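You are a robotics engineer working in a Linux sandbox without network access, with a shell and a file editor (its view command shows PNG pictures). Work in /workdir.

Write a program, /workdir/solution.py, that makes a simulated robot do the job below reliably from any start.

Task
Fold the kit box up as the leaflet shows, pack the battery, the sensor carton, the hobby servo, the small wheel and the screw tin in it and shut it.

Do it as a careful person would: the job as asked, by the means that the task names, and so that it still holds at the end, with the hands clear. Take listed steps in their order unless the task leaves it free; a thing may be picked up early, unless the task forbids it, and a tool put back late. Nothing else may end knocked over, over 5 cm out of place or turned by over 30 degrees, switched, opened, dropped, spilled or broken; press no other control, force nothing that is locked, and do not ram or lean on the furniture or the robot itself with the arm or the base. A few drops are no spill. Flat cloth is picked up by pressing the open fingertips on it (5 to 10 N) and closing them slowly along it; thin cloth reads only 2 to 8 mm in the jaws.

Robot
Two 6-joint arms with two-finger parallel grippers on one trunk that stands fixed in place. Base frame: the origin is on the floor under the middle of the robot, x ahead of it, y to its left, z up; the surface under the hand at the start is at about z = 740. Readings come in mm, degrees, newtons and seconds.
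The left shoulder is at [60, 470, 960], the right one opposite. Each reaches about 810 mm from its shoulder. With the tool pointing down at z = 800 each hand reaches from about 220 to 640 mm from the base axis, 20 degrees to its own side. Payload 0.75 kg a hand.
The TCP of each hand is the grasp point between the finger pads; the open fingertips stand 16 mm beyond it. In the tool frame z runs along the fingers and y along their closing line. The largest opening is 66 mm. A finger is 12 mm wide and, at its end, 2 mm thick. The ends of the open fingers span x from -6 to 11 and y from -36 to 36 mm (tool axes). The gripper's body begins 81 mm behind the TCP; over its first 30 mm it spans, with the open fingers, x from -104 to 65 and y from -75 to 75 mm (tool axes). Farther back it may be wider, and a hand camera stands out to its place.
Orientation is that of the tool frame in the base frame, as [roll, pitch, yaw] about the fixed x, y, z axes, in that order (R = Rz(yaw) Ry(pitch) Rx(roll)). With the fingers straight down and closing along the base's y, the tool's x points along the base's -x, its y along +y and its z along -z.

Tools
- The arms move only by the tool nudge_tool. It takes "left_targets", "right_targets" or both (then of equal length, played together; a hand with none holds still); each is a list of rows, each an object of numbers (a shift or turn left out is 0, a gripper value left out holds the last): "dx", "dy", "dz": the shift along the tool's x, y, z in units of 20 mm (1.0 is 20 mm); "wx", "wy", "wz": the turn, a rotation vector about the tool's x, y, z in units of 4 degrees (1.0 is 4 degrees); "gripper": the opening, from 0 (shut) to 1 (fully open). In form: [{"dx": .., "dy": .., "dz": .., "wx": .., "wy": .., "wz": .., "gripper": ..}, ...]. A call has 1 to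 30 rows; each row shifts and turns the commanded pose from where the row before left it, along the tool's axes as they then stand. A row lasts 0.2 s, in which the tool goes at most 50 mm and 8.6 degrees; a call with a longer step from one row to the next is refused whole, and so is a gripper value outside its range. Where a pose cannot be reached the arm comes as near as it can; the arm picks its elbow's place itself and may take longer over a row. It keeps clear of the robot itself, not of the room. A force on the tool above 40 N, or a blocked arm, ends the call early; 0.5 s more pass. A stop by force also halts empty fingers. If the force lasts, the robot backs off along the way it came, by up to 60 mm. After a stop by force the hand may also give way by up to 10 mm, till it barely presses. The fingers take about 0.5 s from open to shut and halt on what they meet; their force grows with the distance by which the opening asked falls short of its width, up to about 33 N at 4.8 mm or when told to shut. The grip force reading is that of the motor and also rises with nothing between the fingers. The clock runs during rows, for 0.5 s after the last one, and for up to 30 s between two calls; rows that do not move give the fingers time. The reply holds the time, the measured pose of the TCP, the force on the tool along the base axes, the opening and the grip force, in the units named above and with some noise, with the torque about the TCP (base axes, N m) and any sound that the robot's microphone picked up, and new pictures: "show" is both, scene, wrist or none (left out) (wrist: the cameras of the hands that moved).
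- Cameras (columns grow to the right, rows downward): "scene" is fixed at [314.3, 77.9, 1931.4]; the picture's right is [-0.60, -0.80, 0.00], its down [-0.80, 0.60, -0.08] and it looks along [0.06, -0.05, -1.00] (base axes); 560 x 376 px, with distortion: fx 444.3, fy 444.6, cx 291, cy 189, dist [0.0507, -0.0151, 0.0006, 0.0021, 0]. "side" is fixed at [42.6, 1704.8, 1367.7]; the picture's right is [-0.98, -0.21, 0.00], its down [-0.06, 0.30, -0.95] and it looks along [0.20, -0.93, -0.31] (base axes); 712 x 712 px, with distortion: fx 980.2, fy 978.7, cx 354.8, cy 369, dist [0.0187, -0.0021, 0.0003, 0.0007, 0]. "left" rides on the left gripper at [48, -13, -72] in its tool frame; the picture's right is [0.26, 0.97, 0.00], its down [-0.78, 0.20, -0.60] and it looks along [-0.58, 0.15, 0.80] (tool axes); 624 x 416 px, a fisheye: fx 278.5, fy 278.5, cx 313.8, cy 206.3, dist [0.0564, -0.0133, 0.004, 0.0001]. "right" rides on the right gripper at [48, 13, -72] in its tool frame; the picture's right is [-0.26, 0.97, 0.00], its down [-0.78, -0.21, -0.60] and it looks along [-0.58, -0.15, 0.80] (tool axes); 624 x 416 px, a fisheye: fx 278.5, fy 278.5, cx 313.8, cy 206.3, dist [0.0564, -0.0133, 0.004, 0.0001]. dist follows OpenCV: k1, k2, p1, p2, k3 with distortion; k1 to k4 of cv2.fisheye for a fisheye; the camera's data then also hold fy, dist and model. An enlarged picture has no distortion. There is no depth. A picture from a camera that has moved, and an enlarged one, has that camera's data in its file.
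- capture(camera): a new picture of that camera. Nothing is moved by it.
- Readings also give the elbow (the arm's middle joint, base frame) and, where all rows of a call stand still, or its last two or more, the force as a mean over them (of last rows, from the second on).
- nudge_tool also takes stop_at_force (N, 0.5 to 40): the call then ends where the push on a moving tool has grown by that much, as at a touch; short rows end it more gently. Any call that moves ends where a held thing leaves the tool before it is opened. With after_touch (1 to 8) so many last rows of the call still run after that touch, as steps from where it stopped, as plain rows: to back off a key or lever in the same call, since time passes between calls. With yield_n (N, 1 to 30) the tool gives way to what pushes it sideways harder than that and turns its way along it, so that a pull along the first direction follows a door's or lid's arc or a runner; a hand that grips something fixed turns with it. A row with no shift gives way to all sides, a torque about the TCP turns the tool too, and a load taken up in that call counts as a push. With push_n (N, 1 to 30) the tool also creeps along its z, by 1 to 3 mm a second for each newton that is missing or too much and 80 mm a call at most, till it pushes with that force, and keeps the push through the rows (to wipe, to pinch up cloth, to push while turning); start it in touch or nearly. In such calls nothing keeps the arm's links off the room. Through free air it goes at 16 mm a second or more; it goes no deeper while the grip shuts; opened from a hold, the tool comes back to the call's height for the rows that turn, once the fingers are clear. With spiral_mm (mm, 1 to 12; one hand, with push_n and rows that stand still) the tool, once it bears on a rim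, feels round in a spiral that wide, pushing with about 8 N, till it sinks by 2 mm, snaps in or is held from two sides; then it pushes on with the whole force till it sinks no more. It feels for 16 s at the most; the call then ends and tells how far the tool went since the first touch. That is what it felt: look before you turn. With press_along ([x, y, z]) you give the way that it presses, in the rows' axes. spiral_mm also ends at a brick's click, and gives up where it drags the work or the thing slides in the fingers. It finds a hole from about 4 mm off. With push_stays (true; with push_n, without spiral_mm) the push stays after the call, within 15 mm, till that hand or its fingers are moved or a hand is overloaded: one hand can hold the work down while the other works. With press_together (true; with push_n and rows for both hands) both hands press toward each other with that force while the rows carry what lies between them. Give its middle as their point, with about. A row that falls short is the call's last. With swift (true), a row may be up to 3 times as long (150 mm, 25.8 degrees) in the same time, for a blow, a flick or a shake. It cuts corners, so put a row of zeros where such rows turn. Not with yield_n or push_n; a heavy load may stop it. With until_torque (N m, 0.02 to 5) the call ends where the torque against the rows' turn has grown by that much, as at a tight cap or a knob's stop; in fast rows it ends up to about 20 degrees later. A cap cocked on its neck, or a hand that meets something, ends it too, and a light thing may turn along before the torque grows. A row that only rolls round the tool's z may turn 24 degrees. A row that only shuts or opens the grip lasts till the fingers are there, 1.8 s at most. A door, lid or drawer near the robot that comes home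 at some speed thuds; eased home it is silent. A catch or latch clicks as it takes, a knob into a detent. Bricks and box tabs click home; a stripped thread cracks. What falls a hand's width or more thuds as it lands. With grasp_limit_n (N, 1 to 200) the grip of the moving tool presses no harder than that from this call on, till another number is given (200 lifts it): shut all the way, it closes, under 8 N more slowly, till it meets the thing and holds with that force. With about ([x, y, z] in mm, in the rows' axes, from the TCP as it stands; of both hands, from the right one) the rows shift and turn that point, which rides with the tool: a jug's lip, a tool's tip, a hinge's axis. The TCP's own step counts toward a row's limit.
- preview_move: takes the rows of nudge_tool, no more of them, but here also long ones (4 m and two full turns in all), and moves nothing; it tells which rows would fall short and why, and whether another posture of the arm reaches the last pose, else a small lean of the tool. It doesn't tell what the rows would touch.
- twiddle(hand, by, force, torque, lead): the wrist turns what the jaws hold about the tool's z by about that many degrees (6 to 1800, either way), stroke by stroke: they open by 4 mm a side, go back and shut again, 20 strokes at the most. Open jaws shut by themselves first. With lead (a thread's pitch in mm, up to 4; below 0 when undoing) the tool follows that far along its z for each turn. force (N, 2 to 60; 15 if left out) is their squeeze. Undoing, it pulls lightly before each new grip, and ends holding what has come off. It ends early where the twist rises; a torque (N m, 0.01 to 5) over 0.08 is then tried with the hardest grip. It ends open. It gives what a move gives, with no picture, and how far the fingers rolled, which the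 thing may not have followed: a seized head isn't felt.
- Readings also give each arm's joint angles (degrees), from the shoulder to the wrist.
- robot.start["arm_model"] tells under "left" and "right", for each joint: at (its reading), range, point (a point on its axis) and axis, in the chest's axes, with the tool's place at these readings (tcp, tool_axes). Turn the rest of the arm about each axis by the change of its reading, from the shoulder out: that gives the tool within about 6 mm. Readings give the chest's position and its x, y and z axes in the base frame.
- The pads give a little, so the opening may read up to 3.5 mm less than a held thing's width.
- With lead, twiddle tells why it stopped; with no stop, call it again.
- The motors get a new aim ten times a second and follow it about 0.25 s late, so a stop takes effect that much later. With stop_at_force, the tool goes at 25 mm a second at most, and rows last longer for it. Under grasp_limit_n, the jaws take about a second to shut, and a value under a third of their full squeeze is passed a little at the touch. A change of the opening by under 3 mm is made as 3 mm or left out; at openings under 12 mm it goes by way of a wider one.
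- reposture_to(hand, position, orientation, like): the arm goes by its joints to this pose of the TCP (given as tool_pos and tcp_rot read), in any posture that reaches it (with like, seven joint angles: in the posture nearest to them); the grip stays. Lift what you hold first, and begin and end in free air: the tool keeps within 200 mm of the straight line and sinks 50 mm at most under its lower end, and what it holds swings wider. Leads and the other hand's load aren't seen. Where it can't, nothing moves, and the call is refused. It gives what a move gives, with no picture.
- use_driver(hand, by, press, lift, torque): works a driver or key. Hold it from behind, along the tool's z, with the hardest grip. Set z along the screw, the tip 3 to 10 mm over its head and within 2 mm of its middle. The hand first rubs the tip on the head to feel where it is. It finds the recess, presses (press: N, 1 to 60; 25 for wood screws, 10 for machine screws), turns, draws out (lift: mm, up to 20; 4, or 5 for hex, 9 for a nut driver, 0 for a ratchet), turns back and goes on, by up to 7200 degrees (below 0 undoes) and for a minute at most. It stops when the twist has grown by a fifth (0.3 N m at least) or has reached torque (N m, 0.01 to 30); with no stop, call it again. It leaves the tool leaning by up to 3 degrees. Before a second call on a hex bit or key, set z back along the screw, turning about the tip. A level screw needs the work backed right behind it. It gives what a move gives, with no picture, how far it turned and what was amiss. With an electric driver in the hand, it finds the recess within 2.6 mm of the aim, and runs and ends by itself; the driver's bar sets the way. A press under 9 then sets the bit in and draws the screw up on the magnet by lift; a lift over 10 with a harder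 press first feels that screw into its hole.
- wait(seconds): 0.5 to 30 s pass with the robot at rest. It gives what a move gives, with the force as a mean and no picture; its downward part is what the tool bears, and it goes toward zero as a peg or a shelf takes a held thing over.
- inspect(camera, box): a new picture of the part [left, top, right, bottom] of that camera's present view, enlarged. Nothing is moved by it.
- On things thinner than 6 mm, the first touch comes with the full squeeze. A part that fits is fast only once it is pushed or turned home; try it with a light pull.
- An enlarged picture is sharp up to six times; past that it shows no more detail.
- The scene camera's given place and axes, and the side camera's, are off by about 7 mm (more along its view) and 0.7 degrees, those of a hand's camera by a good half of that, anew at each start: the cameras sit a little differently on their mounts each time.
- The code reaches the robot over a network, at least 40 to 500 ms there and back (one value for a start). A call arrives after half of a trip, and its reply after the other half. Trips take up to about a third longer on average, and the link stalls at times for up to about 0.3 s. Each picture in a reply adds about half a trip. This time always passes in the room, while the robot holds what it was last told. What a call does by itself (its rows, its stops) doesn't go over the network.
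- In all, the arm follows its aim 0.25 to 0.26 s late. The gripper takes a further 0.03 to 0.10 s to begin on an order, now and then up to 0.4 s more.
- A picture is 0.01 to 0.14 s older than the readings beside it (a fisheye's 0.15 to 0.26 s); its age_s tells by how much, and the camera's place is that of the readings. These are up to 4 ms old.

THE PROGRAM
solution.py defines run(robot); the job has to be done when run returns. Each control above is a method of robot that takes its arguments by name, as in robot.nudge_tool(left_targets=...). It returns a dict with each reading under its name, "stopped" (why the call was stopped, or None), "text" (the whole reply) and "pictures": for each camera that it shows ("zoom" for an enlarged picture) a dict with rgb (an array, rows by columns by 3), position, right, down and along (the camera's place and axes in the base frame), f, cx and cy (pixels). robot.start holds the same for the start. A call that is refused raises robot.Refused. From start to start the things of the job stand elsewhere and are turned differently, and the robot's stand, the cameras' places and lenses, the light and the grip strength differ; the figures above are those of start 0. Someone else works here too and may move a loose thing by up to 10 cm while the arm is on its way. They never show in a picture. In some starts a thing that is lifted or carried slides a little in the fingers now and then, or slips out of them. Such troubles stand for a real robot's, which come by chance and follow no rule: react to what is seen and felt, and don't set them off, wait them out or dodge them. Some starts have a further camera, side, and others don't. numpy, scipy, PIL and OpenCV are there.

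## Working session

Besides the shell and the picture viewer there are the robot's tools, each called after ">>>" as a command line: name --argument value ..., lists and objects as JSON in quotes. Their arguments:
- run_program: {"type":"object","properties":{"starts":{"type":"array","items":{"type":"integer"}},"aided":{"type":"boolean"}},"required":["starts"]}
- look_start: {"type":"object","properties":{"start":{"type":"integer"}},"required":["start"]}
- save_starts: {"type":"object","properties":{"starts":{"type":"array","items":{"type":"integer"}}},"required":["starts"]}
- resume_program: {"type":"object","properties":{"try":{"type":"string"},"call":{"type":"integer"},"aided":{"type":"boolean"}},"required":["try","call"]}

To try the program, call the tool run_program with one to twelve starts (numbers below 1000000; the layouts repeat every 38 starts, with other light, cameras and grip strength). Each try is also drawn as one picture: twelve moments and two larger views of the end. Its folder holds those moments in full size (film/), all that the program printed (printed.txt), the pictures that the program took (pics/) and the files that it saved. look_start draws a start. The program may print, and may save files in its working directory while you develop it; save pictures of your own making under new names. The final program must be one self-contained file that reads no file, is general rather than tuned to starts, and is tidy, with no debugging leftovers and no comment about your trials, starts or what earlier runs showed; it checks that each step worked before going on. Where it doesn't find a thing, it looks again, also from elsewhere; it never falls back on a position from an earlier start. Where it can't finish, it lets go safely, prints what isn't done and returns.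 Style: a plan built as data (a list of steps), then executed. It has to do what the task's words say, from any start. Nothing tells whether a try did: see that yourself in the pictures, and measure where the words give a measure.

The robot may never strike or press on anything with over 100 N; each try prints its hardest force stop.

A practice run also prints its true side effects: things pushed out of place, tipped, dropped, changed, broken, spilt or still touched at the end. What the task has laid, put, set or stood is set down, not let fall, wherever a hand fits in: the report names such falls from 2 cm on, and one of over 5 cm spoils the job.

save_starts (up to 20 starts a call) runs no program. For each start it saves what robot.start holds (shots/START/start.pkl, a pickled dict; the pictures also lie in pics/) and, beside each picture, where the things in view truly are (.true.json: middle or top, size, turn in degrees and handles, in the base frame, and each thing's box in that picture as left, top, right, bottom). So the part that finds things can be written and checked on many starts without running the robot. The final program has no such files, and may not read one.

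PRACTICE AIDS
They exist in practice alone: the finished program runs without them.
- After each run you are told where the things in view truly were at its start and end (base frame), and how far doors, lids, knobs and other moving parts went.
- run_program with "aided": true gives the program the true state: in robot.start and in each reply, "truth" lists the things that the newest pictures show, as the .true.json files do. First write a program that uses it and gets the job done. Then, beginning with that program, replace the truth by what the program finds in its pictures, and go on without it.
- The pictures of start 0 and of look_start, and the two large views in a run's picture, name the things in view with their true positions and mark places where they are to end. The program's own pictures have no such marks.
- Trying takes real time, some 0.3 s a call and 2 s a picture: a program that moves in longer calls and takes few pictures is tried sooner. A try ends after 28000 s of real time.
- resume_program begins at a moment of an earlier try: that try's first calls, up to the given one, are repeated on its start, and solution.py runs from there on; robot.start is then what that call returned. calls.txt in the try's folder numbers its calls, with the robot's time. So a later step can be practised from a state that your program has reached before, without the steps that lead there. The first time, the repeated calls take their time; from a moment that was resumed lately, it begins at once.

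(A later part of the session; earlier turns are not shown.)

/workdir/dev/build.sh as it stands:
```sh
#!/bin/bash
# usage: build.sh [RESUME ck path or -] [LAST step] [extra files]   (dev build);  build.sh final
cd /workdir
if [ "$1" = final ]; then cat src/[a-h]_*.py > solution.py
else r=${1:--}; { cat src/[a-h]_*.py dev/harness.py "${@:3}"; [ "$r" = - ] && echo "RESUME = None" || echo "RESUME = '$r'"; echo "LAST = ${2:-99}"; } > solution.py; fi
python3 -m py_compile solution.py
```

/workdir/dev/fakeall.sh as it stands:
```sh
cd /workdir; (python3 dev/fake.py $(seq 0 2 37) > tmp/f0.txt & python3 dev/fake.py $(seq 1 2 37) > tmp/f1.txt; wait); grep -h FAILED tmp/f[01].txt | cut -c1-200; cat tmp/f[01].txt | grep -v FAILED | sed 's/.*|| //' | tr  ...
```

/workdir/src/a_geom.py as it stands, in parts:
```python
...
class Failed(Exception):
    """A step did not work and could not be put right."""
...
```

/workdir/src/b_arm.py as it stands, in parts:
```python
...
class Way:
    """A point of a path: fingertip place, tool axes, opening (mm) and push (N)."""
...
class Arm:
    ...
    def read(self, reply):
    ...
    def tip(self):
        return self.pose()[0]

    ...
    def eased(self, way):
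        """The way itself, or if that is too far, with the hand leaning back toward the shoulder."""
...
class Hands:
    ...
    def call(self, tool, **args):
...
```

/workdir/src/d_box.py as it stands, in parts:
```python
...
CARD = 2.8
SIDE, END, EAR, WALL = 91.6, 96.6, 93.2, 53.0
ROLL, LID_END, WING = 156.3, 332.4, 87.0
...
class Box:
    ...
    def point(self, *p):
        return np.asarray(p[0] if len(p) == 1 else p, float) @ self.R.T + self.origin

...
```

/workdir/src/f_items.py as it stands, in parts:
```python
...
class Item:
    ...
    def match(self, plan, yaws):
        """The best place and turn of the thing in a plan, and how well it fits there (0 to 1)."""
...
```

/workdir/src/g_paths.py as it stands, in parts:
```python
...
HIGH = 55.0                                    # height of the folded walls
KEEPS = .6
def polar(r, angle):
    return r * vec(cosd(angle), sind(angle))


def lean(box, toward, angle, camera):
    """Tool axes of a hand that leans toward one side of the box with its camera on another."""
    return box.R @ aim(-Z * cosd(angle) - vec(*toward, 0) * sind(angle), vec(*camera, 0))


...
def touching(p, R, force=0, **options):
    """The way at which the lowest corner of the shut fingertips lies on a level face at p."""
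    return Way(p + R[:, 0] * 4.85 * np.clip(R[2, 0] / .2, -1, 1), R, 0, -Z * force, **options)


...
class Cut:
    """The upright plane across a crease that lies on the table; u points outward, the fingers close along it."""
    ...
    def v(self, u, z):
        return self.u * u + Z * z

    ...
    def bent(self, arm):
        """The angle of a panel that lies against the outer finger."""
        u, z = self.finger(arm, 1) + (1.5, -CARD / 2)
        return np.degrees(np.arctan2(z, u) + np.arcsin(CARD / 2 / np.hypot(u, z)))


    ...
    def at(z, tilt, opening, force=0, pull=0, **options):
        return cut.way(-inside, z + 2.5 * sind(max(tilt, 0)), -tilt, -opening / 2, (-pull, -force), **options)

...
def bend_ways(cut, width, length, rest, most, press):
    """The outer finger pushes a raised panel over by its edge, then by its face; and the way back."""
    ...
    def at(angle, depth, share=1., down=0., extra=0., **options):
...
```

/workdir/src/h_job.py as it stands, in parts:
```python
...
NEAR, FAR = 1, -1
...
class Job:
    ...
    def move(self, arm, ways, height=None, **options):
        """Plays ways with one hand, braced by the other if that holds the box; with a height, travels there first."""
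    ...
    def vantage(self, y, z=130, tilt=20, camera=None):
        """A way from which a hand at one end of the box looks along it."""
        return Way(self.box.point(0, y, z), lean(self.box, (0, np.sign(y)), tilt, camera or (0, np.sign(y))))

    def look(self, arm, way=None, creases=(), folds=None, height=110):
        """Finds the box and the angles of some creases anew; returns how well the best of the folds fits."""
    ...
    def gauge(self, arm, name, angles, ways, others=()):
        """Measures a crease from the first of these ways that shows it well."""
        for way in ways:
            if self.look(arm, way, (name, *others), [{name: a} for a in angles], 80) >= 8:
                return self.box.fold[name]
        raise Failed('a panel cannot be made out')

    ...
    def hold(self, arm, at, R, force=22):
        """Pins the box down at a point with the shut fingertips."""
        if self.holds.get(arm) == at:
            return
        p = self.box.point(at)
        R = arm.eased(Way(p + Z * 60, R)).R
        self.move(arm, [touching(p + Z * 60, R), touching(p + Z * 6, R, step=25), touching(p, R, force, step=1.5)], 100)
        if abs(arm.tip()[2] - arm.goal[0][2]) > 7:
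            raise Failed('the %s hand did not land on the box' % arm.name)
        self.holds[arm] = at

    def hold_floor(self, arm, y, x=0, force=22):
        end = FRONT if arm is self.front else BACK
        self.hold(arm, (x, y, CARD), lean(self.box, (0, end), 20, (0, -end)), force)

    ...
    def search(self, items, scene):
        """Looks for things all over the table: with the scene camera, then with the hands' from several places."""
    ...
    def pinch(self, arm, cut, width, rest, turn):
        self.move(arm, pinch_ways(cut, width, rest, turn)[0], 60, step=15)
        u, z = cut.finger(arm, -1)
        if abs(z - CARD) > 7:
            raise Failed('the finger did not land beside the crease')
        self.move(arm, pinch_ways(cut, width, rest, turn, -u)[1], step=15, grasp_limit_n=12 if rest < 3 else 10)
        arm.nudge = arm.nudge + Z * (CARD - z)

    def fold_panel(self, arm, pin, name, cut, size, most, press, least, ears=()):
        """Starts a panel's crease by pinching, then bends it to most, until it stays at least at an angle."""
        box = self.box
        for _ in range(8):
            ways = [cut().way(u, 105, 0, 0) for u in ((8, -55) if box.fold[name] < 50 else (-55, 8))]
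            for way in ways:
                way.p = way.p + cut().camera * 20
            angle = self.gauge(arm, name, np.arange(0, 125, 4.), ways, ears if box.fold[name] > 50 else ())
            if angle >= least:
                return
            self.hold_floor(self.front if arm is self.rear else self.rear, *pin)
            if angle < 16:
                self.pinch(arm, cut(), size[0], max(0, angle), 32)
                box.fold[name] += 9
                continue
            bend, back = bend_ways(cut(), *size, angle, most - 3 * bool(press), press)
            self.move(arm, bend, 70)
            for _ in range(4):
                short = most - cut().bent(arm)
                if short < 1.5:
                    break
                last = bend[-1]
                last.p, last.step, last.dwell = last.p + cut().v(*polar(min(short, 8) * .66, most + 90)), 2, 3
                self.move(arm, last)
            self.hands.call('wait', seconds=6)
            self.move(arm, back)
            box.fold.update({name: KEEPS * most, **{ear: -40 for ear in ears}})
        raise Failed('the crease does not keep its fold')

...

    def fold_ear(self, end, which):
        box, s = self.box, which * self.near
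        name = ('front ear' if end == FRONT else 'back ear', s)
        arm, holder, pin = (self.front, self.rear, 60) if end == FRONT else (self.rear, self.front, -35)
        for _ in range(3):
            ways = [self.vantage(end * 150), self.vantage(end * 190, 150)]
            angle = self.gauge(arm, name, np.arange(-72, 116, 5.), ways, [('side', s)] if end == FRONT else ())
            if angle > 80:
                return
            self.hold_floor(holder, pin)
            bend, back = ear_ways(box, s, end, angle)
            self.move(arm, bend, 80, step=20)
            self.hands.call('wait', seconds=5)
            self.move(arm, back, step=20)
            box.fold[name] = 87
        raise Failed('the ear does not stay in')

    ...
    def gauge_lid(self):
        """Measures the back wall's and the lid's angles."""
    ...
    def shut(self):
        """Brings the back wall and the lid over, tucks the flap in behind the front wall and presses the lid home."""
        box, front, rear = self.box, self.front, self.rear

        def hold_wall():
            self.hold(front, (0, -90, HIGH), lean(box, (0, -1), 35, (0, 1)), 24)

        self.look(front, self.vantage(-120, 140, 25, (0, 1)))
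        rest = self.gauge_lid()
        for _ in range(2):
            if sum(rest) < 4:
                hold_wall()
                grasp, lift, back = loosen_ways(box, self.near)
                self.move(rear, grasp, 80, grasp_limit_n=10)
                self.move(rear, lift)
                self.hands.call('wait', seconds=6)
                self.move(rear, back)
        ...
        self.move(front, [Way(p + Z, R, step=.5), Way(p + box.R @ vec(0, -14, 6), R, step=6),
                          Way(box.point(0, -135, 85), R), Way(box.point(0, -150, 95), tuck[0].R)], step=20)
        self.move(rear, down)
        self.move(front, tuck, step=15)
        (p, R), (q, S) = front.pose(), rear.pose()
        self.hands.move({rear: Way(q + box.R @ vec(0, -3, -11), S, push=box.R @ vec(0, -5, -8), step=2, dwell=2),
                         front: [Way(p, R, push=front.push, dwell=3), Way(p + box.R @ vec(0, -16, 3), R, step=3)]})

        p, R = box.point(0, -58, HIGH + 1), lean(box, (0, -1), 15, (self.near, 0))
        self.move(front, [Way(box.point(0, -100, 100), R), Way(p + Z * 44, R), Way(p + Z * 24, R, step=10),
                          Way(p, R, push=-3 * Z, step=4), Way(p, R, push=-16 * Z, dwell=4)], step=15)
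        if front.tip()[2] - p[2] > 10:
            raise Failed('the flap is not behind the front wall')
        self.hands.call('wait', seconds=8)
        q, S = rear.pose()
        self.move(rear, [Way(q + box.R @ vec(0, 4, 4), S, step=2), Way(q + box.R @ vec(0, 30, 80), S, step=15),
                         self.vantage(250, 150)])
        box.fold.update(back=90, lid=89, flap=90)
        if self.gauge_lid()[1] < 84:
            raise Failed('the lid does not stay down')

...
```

View /workdir/tmp/a.png

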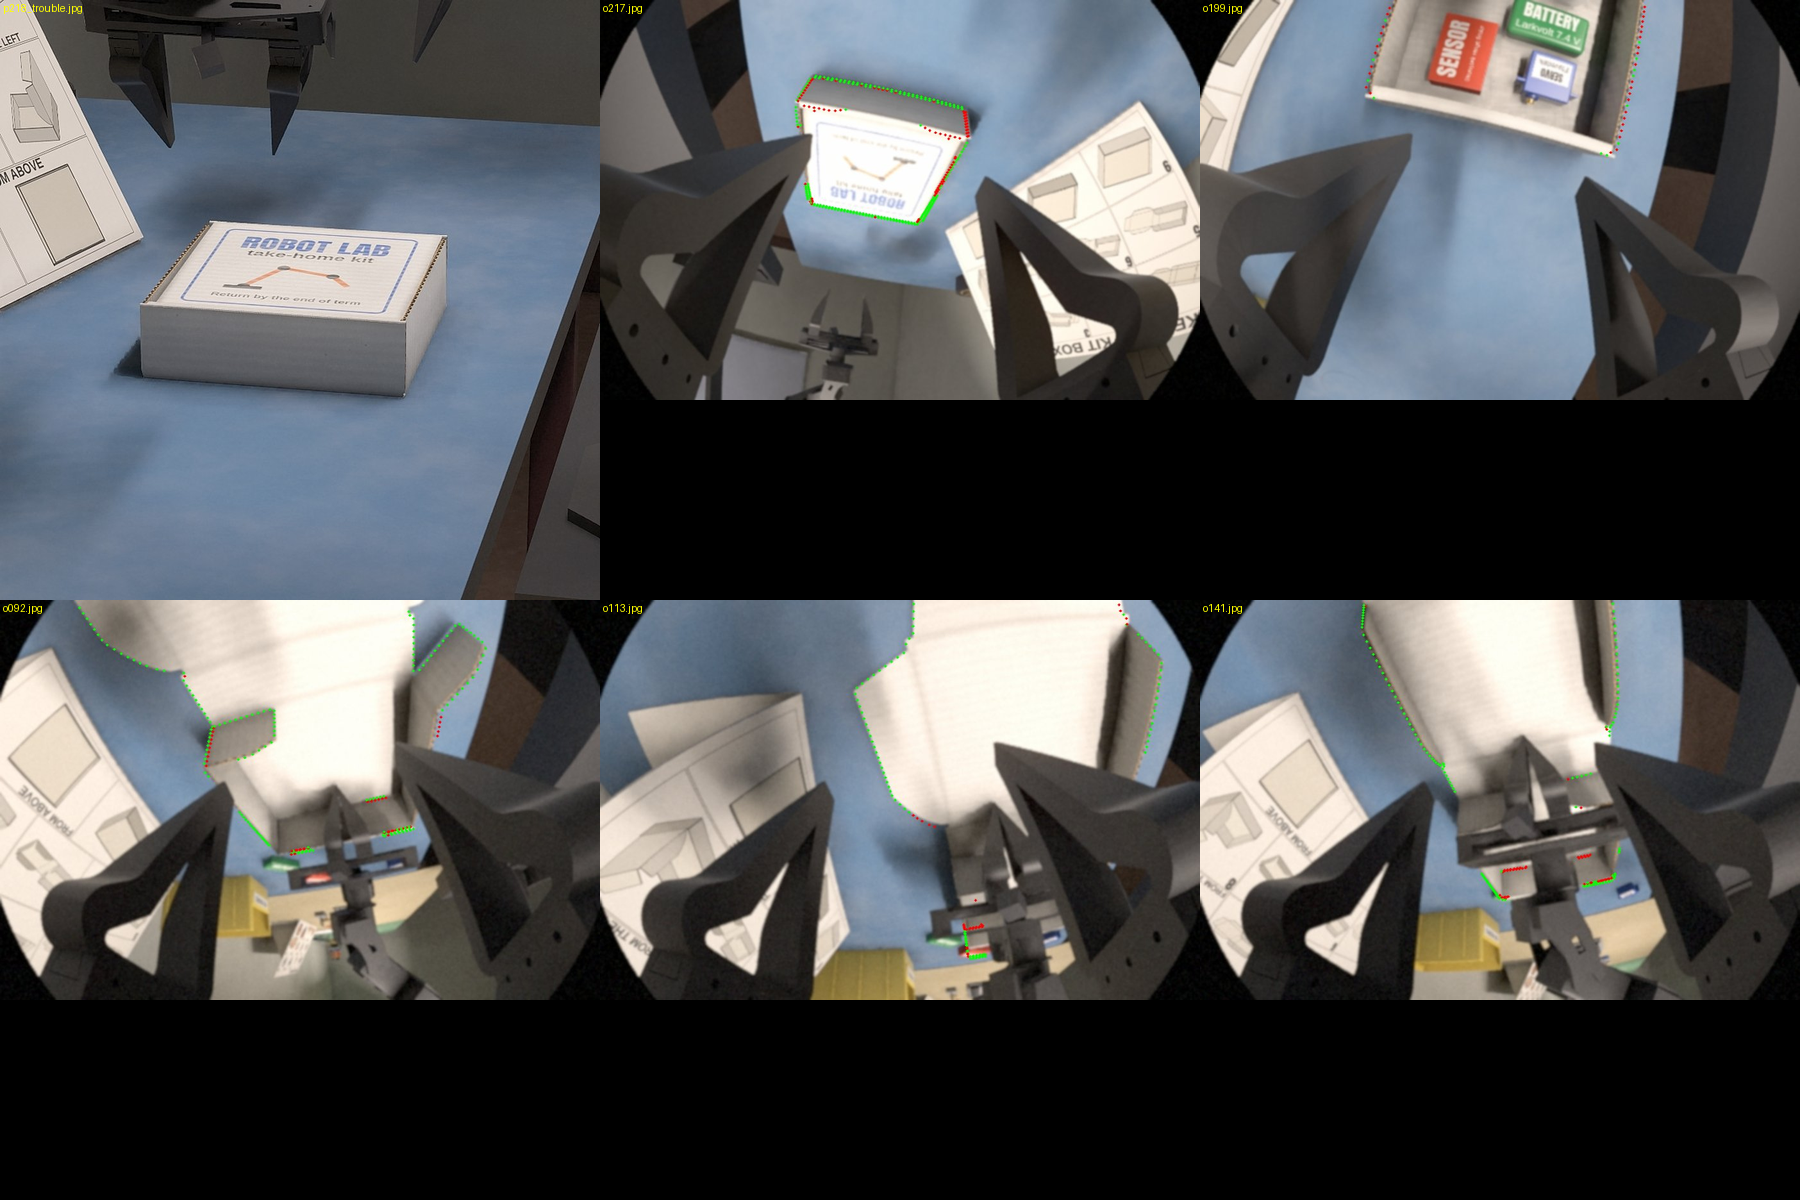

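```bash
cd /workdir && python3 - <<'E'
p='src/h_job.py'; s=open(p).read()
a=s.index('    def fold_panel'); b=s.index('    def fold_ear')
s=s[:a]+'''    def fold_panel(self, arm, pin, name, crease, pitches, size, most, press, least, ears=()):
        """Starts a panel's crease by pinching, then bends it to most, until it stays at least at an angle."""
        box = self.box
        for _ in range(8):
            cut = Cut(box, *crease, pitches[0])
            ways = [cut.way(u, 105, 0, 0) for u in ((8, -55) if box.fold[name] < 50 else (-55, 8))]
            for way in ways:
                way.p = way.p + cut.camera * 20
            angle = self.gauge(arm, name, np.arange(0, 125, 4.), ways, ears if box.fold[name] > 50 else ())
            if angle >= least:
                return
            self.hold_floor(self.front if arm is self.rear else self.rear, *pin)
            if angle < 16:
                self.pinch(arm, Cut(box, *crease, pitches[0]), size[0], max(0, angle), 32)
                box.fold[name] += 9
                continue
            cut = Cut(box, *crease, pitches[1])
            bend, back = bend_ways(cut, *size, angle, most - 3 * bool(press), press)
            self.move(arm, bend, 70)
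            for _ in range(4):
                short = most - cut.bent(arm)
                if short < 1.5:
                    break
                last = bend[-1]
                last.p, last.step, last.dwell = last.p + cut.v(*polar(min(short, 8) * .66, most + 90)), 2, 3
                self.move(arm, last)
            self.hands.call('wait', seconds=6)
            self.move(arm, back)
            box.fold.update({name: KEEPS * most, **{ear: -40 for ear in ears}})
        raise Failed('the crease does not keep its fold')

    def fold_side(self, which):
        s = which * self.near
        self.fold_panel(self.front, (52, -32 * s), ('side', s), ((s * SIDE, -50), (s, 0), (0, -1)),
                        (12, 12) if which == NEAR else (15, 18), (51.7, 186), 153, 8, 84,
                        (('front ear', s), ('back ear', s)))

    def fold_wing(self, which):
        s = which * self.near
        self.fold_panel(self.rear, (164, -44 * s), ('wing', s), ((s * WING, 278), (s, 0), (0, 1)),
                        (12, 14) if which == NEAR else (4, 16), (44.4, 169), 160, 2, 94)

    def fold_flap(self):
        self.fold_panel(self.rear, (162, 0), 'flap', ((0, LID_END), (0, 1), (self.near, 0)),
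                        (0, 0), (43.4, 163), 112, 0, 52)

'''+s[b:]
s=s.replace("""        self.look(front, self.vantage(-120, 140, 25, (0, 1)))
        rest = self.gauge_lid()""","""        rest = self.gauge_lid()""")
s=s.replace("""        p, R = box.point(0, -58, HIGH + 1), lean(box, (0, -1), 15, (self.near, 0))
        self.move(front, [Way(box.point(0, -100, 100), R), Way(p + Z * 44, R), Way(p + Z * 24, R, step=10),
                          Way(p, R, push=-3 * Z, step=4), Way(p, R, push=-16 * Z, dwell=4)], step=15)
        if front.tip()[2] - p[2] > 10:
""","""        p, R = box.point(0, -58, HIGH), lean(box, (0, -1), 15, (self.near, 0))
        self.move(front, [Way(box.point(0, -100, 100), R), Way(p + Z * 44, R), Way(p + Z * 24, R, step=10),
                          Way(p, R, push=-3 * Z, step=4, dwell=2)], step=15)
        for force in (7, 11, 16):
            if front.tip()[2] - p[2] > 1:
                self.move(front, Way(p, R, push=-force * Z, dwell=3))
        if front.tip()[2] - p[2] > 10:
""")
open(p,'w').write(s)
E
cat > dev/sum.py <<'E'
import sys, re, glob, os, numpy as np
runs = sys.argv[1:]
for r in runs:
    for d in sorted(glob.glob('/workdir/runs/%s*' % r)):
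        L = open(d + '/out.txt').read().splitlines(); out = []; cur = None; errs = []
        for l in L:
            m = re.search(r'err \[(.*?)\]', l)
            if m: errs.append([float(x) for x in m[1].split()])
        med = np.median(errs, 0) if errs else 0
        for l in L:
            m = re.match(r'(\d+) == (\d+) .* t=(\d+)', l)
            if m: cur = ['%s@%s:' % (m[2], m[1])]; out.append(cur); step = int(m[2]); continue
            if cur is None: continue
            if ' look ' in l:
                m = re.search(r'err \[(.*?)\]', l)
                if m:
                    e = np.array([float(x) for x in m[1].split()]) - med
                    if np.abs(e[:2]).max() > 5.5 or abs(e[2]) > 2: cur.append('ERR%s' % e.round().astype(int))
                sh = float(re.search(r'share (\S+)/', l)[1])
                if sh < .55: cur.append('SHARE%.2f' % sh)
                f = re.findall(r'(\w+)=(-?\d+)\((-?\d+|\?)\)', l)
                if f and step not in (7,):
                    n, a, t = f[0]; cur.append(a if t == '?' or abs(int(a) - int(t)) < 5 else '%s(%s!)' % (a, t))
                    if step in (8, 9, 22) and len(f) > 1: cur[-1] += '/%s' % f[1][1]
                elif step in (2, 12, 16): cur.append('.')
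            elif ' miss ' in l:
                e = np.array([float(x) for x in re.search(r'miss \[(.*?)\]', l)[1].split()])
                if np.abs(e).max() > 10.5: cur.append('miss%s' % e.round().astype(int))
            elif 'TROUBLE' in l or 'GAVE' in l or 'CRASH' in l or 'REFUSED' in l or 'Error' in l: cur.append('<<%s>>' % l[:150])
            elif '!!' in l: cur.append(re.sub(r"[{}']", '', l.split('!!')[1])[:60])
            elif 'DONE' in l: cur.append(l.split(' ', 1)[1])
        print(os.path.basename(d), ' '.join(' '.join(c) for c in out if len(c) > 1).replace('[ ', '[').replace('  ', ' '))
E
python3 dev/sum.py 068; bash dev/fakeall.sh
```

```text
068_start0 10@84: -43 89 11@92: -40 91 12@97: . . 13@102: -1 17 96 14@112: ERR[3 -8 0] -4 16 miss[-14 10  3] miss[-14 17 -4] 50 103 15@127: 4 16 22 66 16@140: . . . 22@198: SHARE0.33 0 5 82(88!)/94 DONE t=743
     21 fold down the inner wall: gap 10
     17 fold down the inner wall: gap 11
     14 fold in the near front ear: left q5 11
      1 fold in the near front ear: left q5 12
     38 fold up the far side: gap 13
     38 fold up the far wing: gap 3
      1 pack the battery: left q5 11
      1 pack the hobby servo: left q5 -9
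moves 52
```

```bash
cd /workdir && V=1 python3 dev/fake.py 0 | grep "far wing" | cut -c1-200 | head -30; sed -n 1,22p dev/fold2.py
```

```text
    fold up the far wing gap 2 ('l', array([-43, 168,  99]), array([0. , 0.9, 0.3])) ('r', array([-94, 298, 105]), array([-0. ,  1. , -0.1]))
    fold up the far wing gap 13 ('l', array([ 44, 168,   4]), array([-0. ,  0.9,  0.3])) ('r', array([-101,  278,   12]), array([-0. ,  1. , -0.1]))
    fold up the far wing gap 6 ('l', array([ 44, 168,   4]), array([-0. ,  0.9,  0.3])) ('r', array([-99, 278,  15]), array([-0. ,  1. , -0.1]))
    fold up the far wing gap 5 ('l', array([ 44, 168,   4]), array([-0. ,  0.9,  0.3])) ('r', array([-98, 278,  17]), array([-0. ,  1. , -0.1]))
    fold up the far wing gap 5 ('l', array([ 44, 168,   4]), array([-0. ,  0.9,  0.3])) ('r', array([-98, 278,  17]), array([-0. ,  1. , -0.1]))
    fold up the far wing gap 5 ('l', array([ 44, 168,   4]), array([-0. ,  0.9,  0.3])) ('r', array([-98, 278,  17]), array([-0. ,  1. , -0.1]))
    fold up the far wing gap 6 ('l', array([ 44, 168,   4]), array([-0. ,  0.9,  0.3])) ('r', array([-100,  278,   17]), array([-0. ,  1. , -0.1]))
    fold up the far wing gap 9 ('l', array([ 44, 168,   4]), array([-0. ,  0.9,  0.3])) ('r', array([-105,  278,   19]), array([-0. ,  1. , -0.1]))
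    fold up the far wing gap 12 ('l', array([ 44, 168,   4]), array([-0. ,  0.9,  0.3])) ('r', array([-100,  278,   11]), array([-0. ,  1. , -0.1]))
    fold up the far wing gap 6 ('l', array([ 44, 168,   4]), array([-0. ,  0.9,  0.3])) ('r', array([-99, 278,  15]), array([-0. ,  1. , -0.1]))
    fold up the far wing gap 5 ('l', array([ 44, 168,   4]), array([-0. ,  0.9,  0.3])) ('r', array([-98, 278,  16]), array([-0. ,  1. , -0.1]))
    fold up the far wing gap 5 ('l', array([ 44, 168,   4]), array([-0. ,  0.9,  0.3])) ('r', array([-98, 278,  16]), array([-0. ,  1. , -0.1]))
    fold up the far wing gap 5 ('l', array([ 44, 168,   4]), array([-0. ,  0.9,  0.3])) ('r', array([-98, 278,  16]), array([-0. ,  1. , -0.1]))
    fold up the far wing gap 6 ('l', array([ 44, 168,   4]), array([-0. ,  0.9,  0.3])) ('r', array([-100,  278,   17]), array([-0. ,  1. , -0.1]))
    fold up the far wing gap 9 ('l', array([ 44, 168,   4]), array([-0. ,  0.9,  0.3])) ('r', array([-105,  278,   19]), array([-0. ,  1. , -0.1]))
0 690s x 408 edge 220 || fold up the far side: gap 13; fold down the inner wall: gap 11; fold up the far wing: gap 3
def hand_boxes(side):
    """Lower and upper corners of the hand's body, from the fingertips, in tool axes."""
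    return np.array([[(-38, -75, -120), (28, 75, -88)], [(35, -13 * side - 13, -114), (62, -13 * side + 13, -84)],
                     [(-118, -22, -156), (-35, 22, -108)], [(-42, -30, -230), (25, 30, -120)]], float)

def hand_points(arm, p, R, width):
    t = np.stack(np.meshgrid(*[(0, .25, .5, .75, 1)] * 3), -1).reshape(-1, 3)
    body = np.vstack([lo + t * (hi - lo) for lo, hi in hand_boxes(arm.side)])
    fingers = [(x, s * (width / 2 + 2.5 + .42 * min(h, 55)), -h) for h in (0, 20, 40, 60, 80) for s in (1, -1) for x in (-5 - .35 * min(h, 65), 5 + .3 * min(h, 65))]
    return np.vstack([body, fingers]) @ R.T + p

def hand_gap(arm, p, R, width, points, fingers=True):
    Q = (points - p) @ R
    boxes = hand_boxes(arm.side)
    gap = np.linalg.norm(np.maximum(np.maximum(boxes[:, :1] - Q, Q - boxes[:, 1:]), 0), axis=2).min()
    if fingers:
        h, y = (-Q[:, 2]).clip(0, 88), np.abs(Q[:, 1]) - width / 2
        out = np.c_[np.maximum(Q[:, 0] - 5 - .3 * h.clip(0, 65), -Q[:, 0] - 5 - .35 * h.clip(0, 65)),
                    np.maximum(.09 * h - y, y - 2.5 - .42 * h.clip(0, 55)), np.abs(-Q[:, 2] - h)]
        gap = min(gap, np.linalg.norm(out.clip(0), axis=1).min())
    return gap
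```

```bash
cd /workdir && python3 - <<'E'
p='src/h_job.py'; s=open(p).read()
s=s.replace("""        p = self.box.point(at)
        R = arm.eased(Way(p + Z * 60, R)).R
        self.move(arm, [touching(p + Z * 60, R), touching(p + Z * 6, R, step=25), touching(p, R, force, step=1.5)], 100)
""","""        p, beside = self.box.point(at), arm in self.holds and abs(self.holds[arm][1] - at[1]) < 30
        R = arm.eased(Way(p + Z * 60, R)).R
        self.move(arm, [touching(p + Z * (18 if beside else 60), R), touching(p + Z * 6, R, step=25),
                        touching(p, R, force, step=1.5)], 20 if beside else 100)
""")
s=s.replace("self.hold(arm, (x, y, CARD), lean(self.box, (0, end), 20, (0, -end)), force)","self.hold(arm, (x, y, CARD), lean(self.box, (0, end), 26 if y > END else 20, (0, -end)), force)")
s=s.replace("((s * WING, 278), (s, 0), (0, 1))","((s * WING, 282), (s, 0), (0, 1))")
open(p,'w').write(s)
E
bash dev/fakeall.sh; dev/build.sh - 99
```

```text
     21 fold down the inner wall: gap 10
     17 fold down the inner wall: gap 11
     14 fold in the near front ear: left q5 11
      1 fold in the near front ear: left q5 12
     38 fold up the far side: gap 13
     38 fold up the far wing: gap 14
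      1 pack the battery: left q5 11
      1 pack the hobby servo: left q5 -9
moves 52
```

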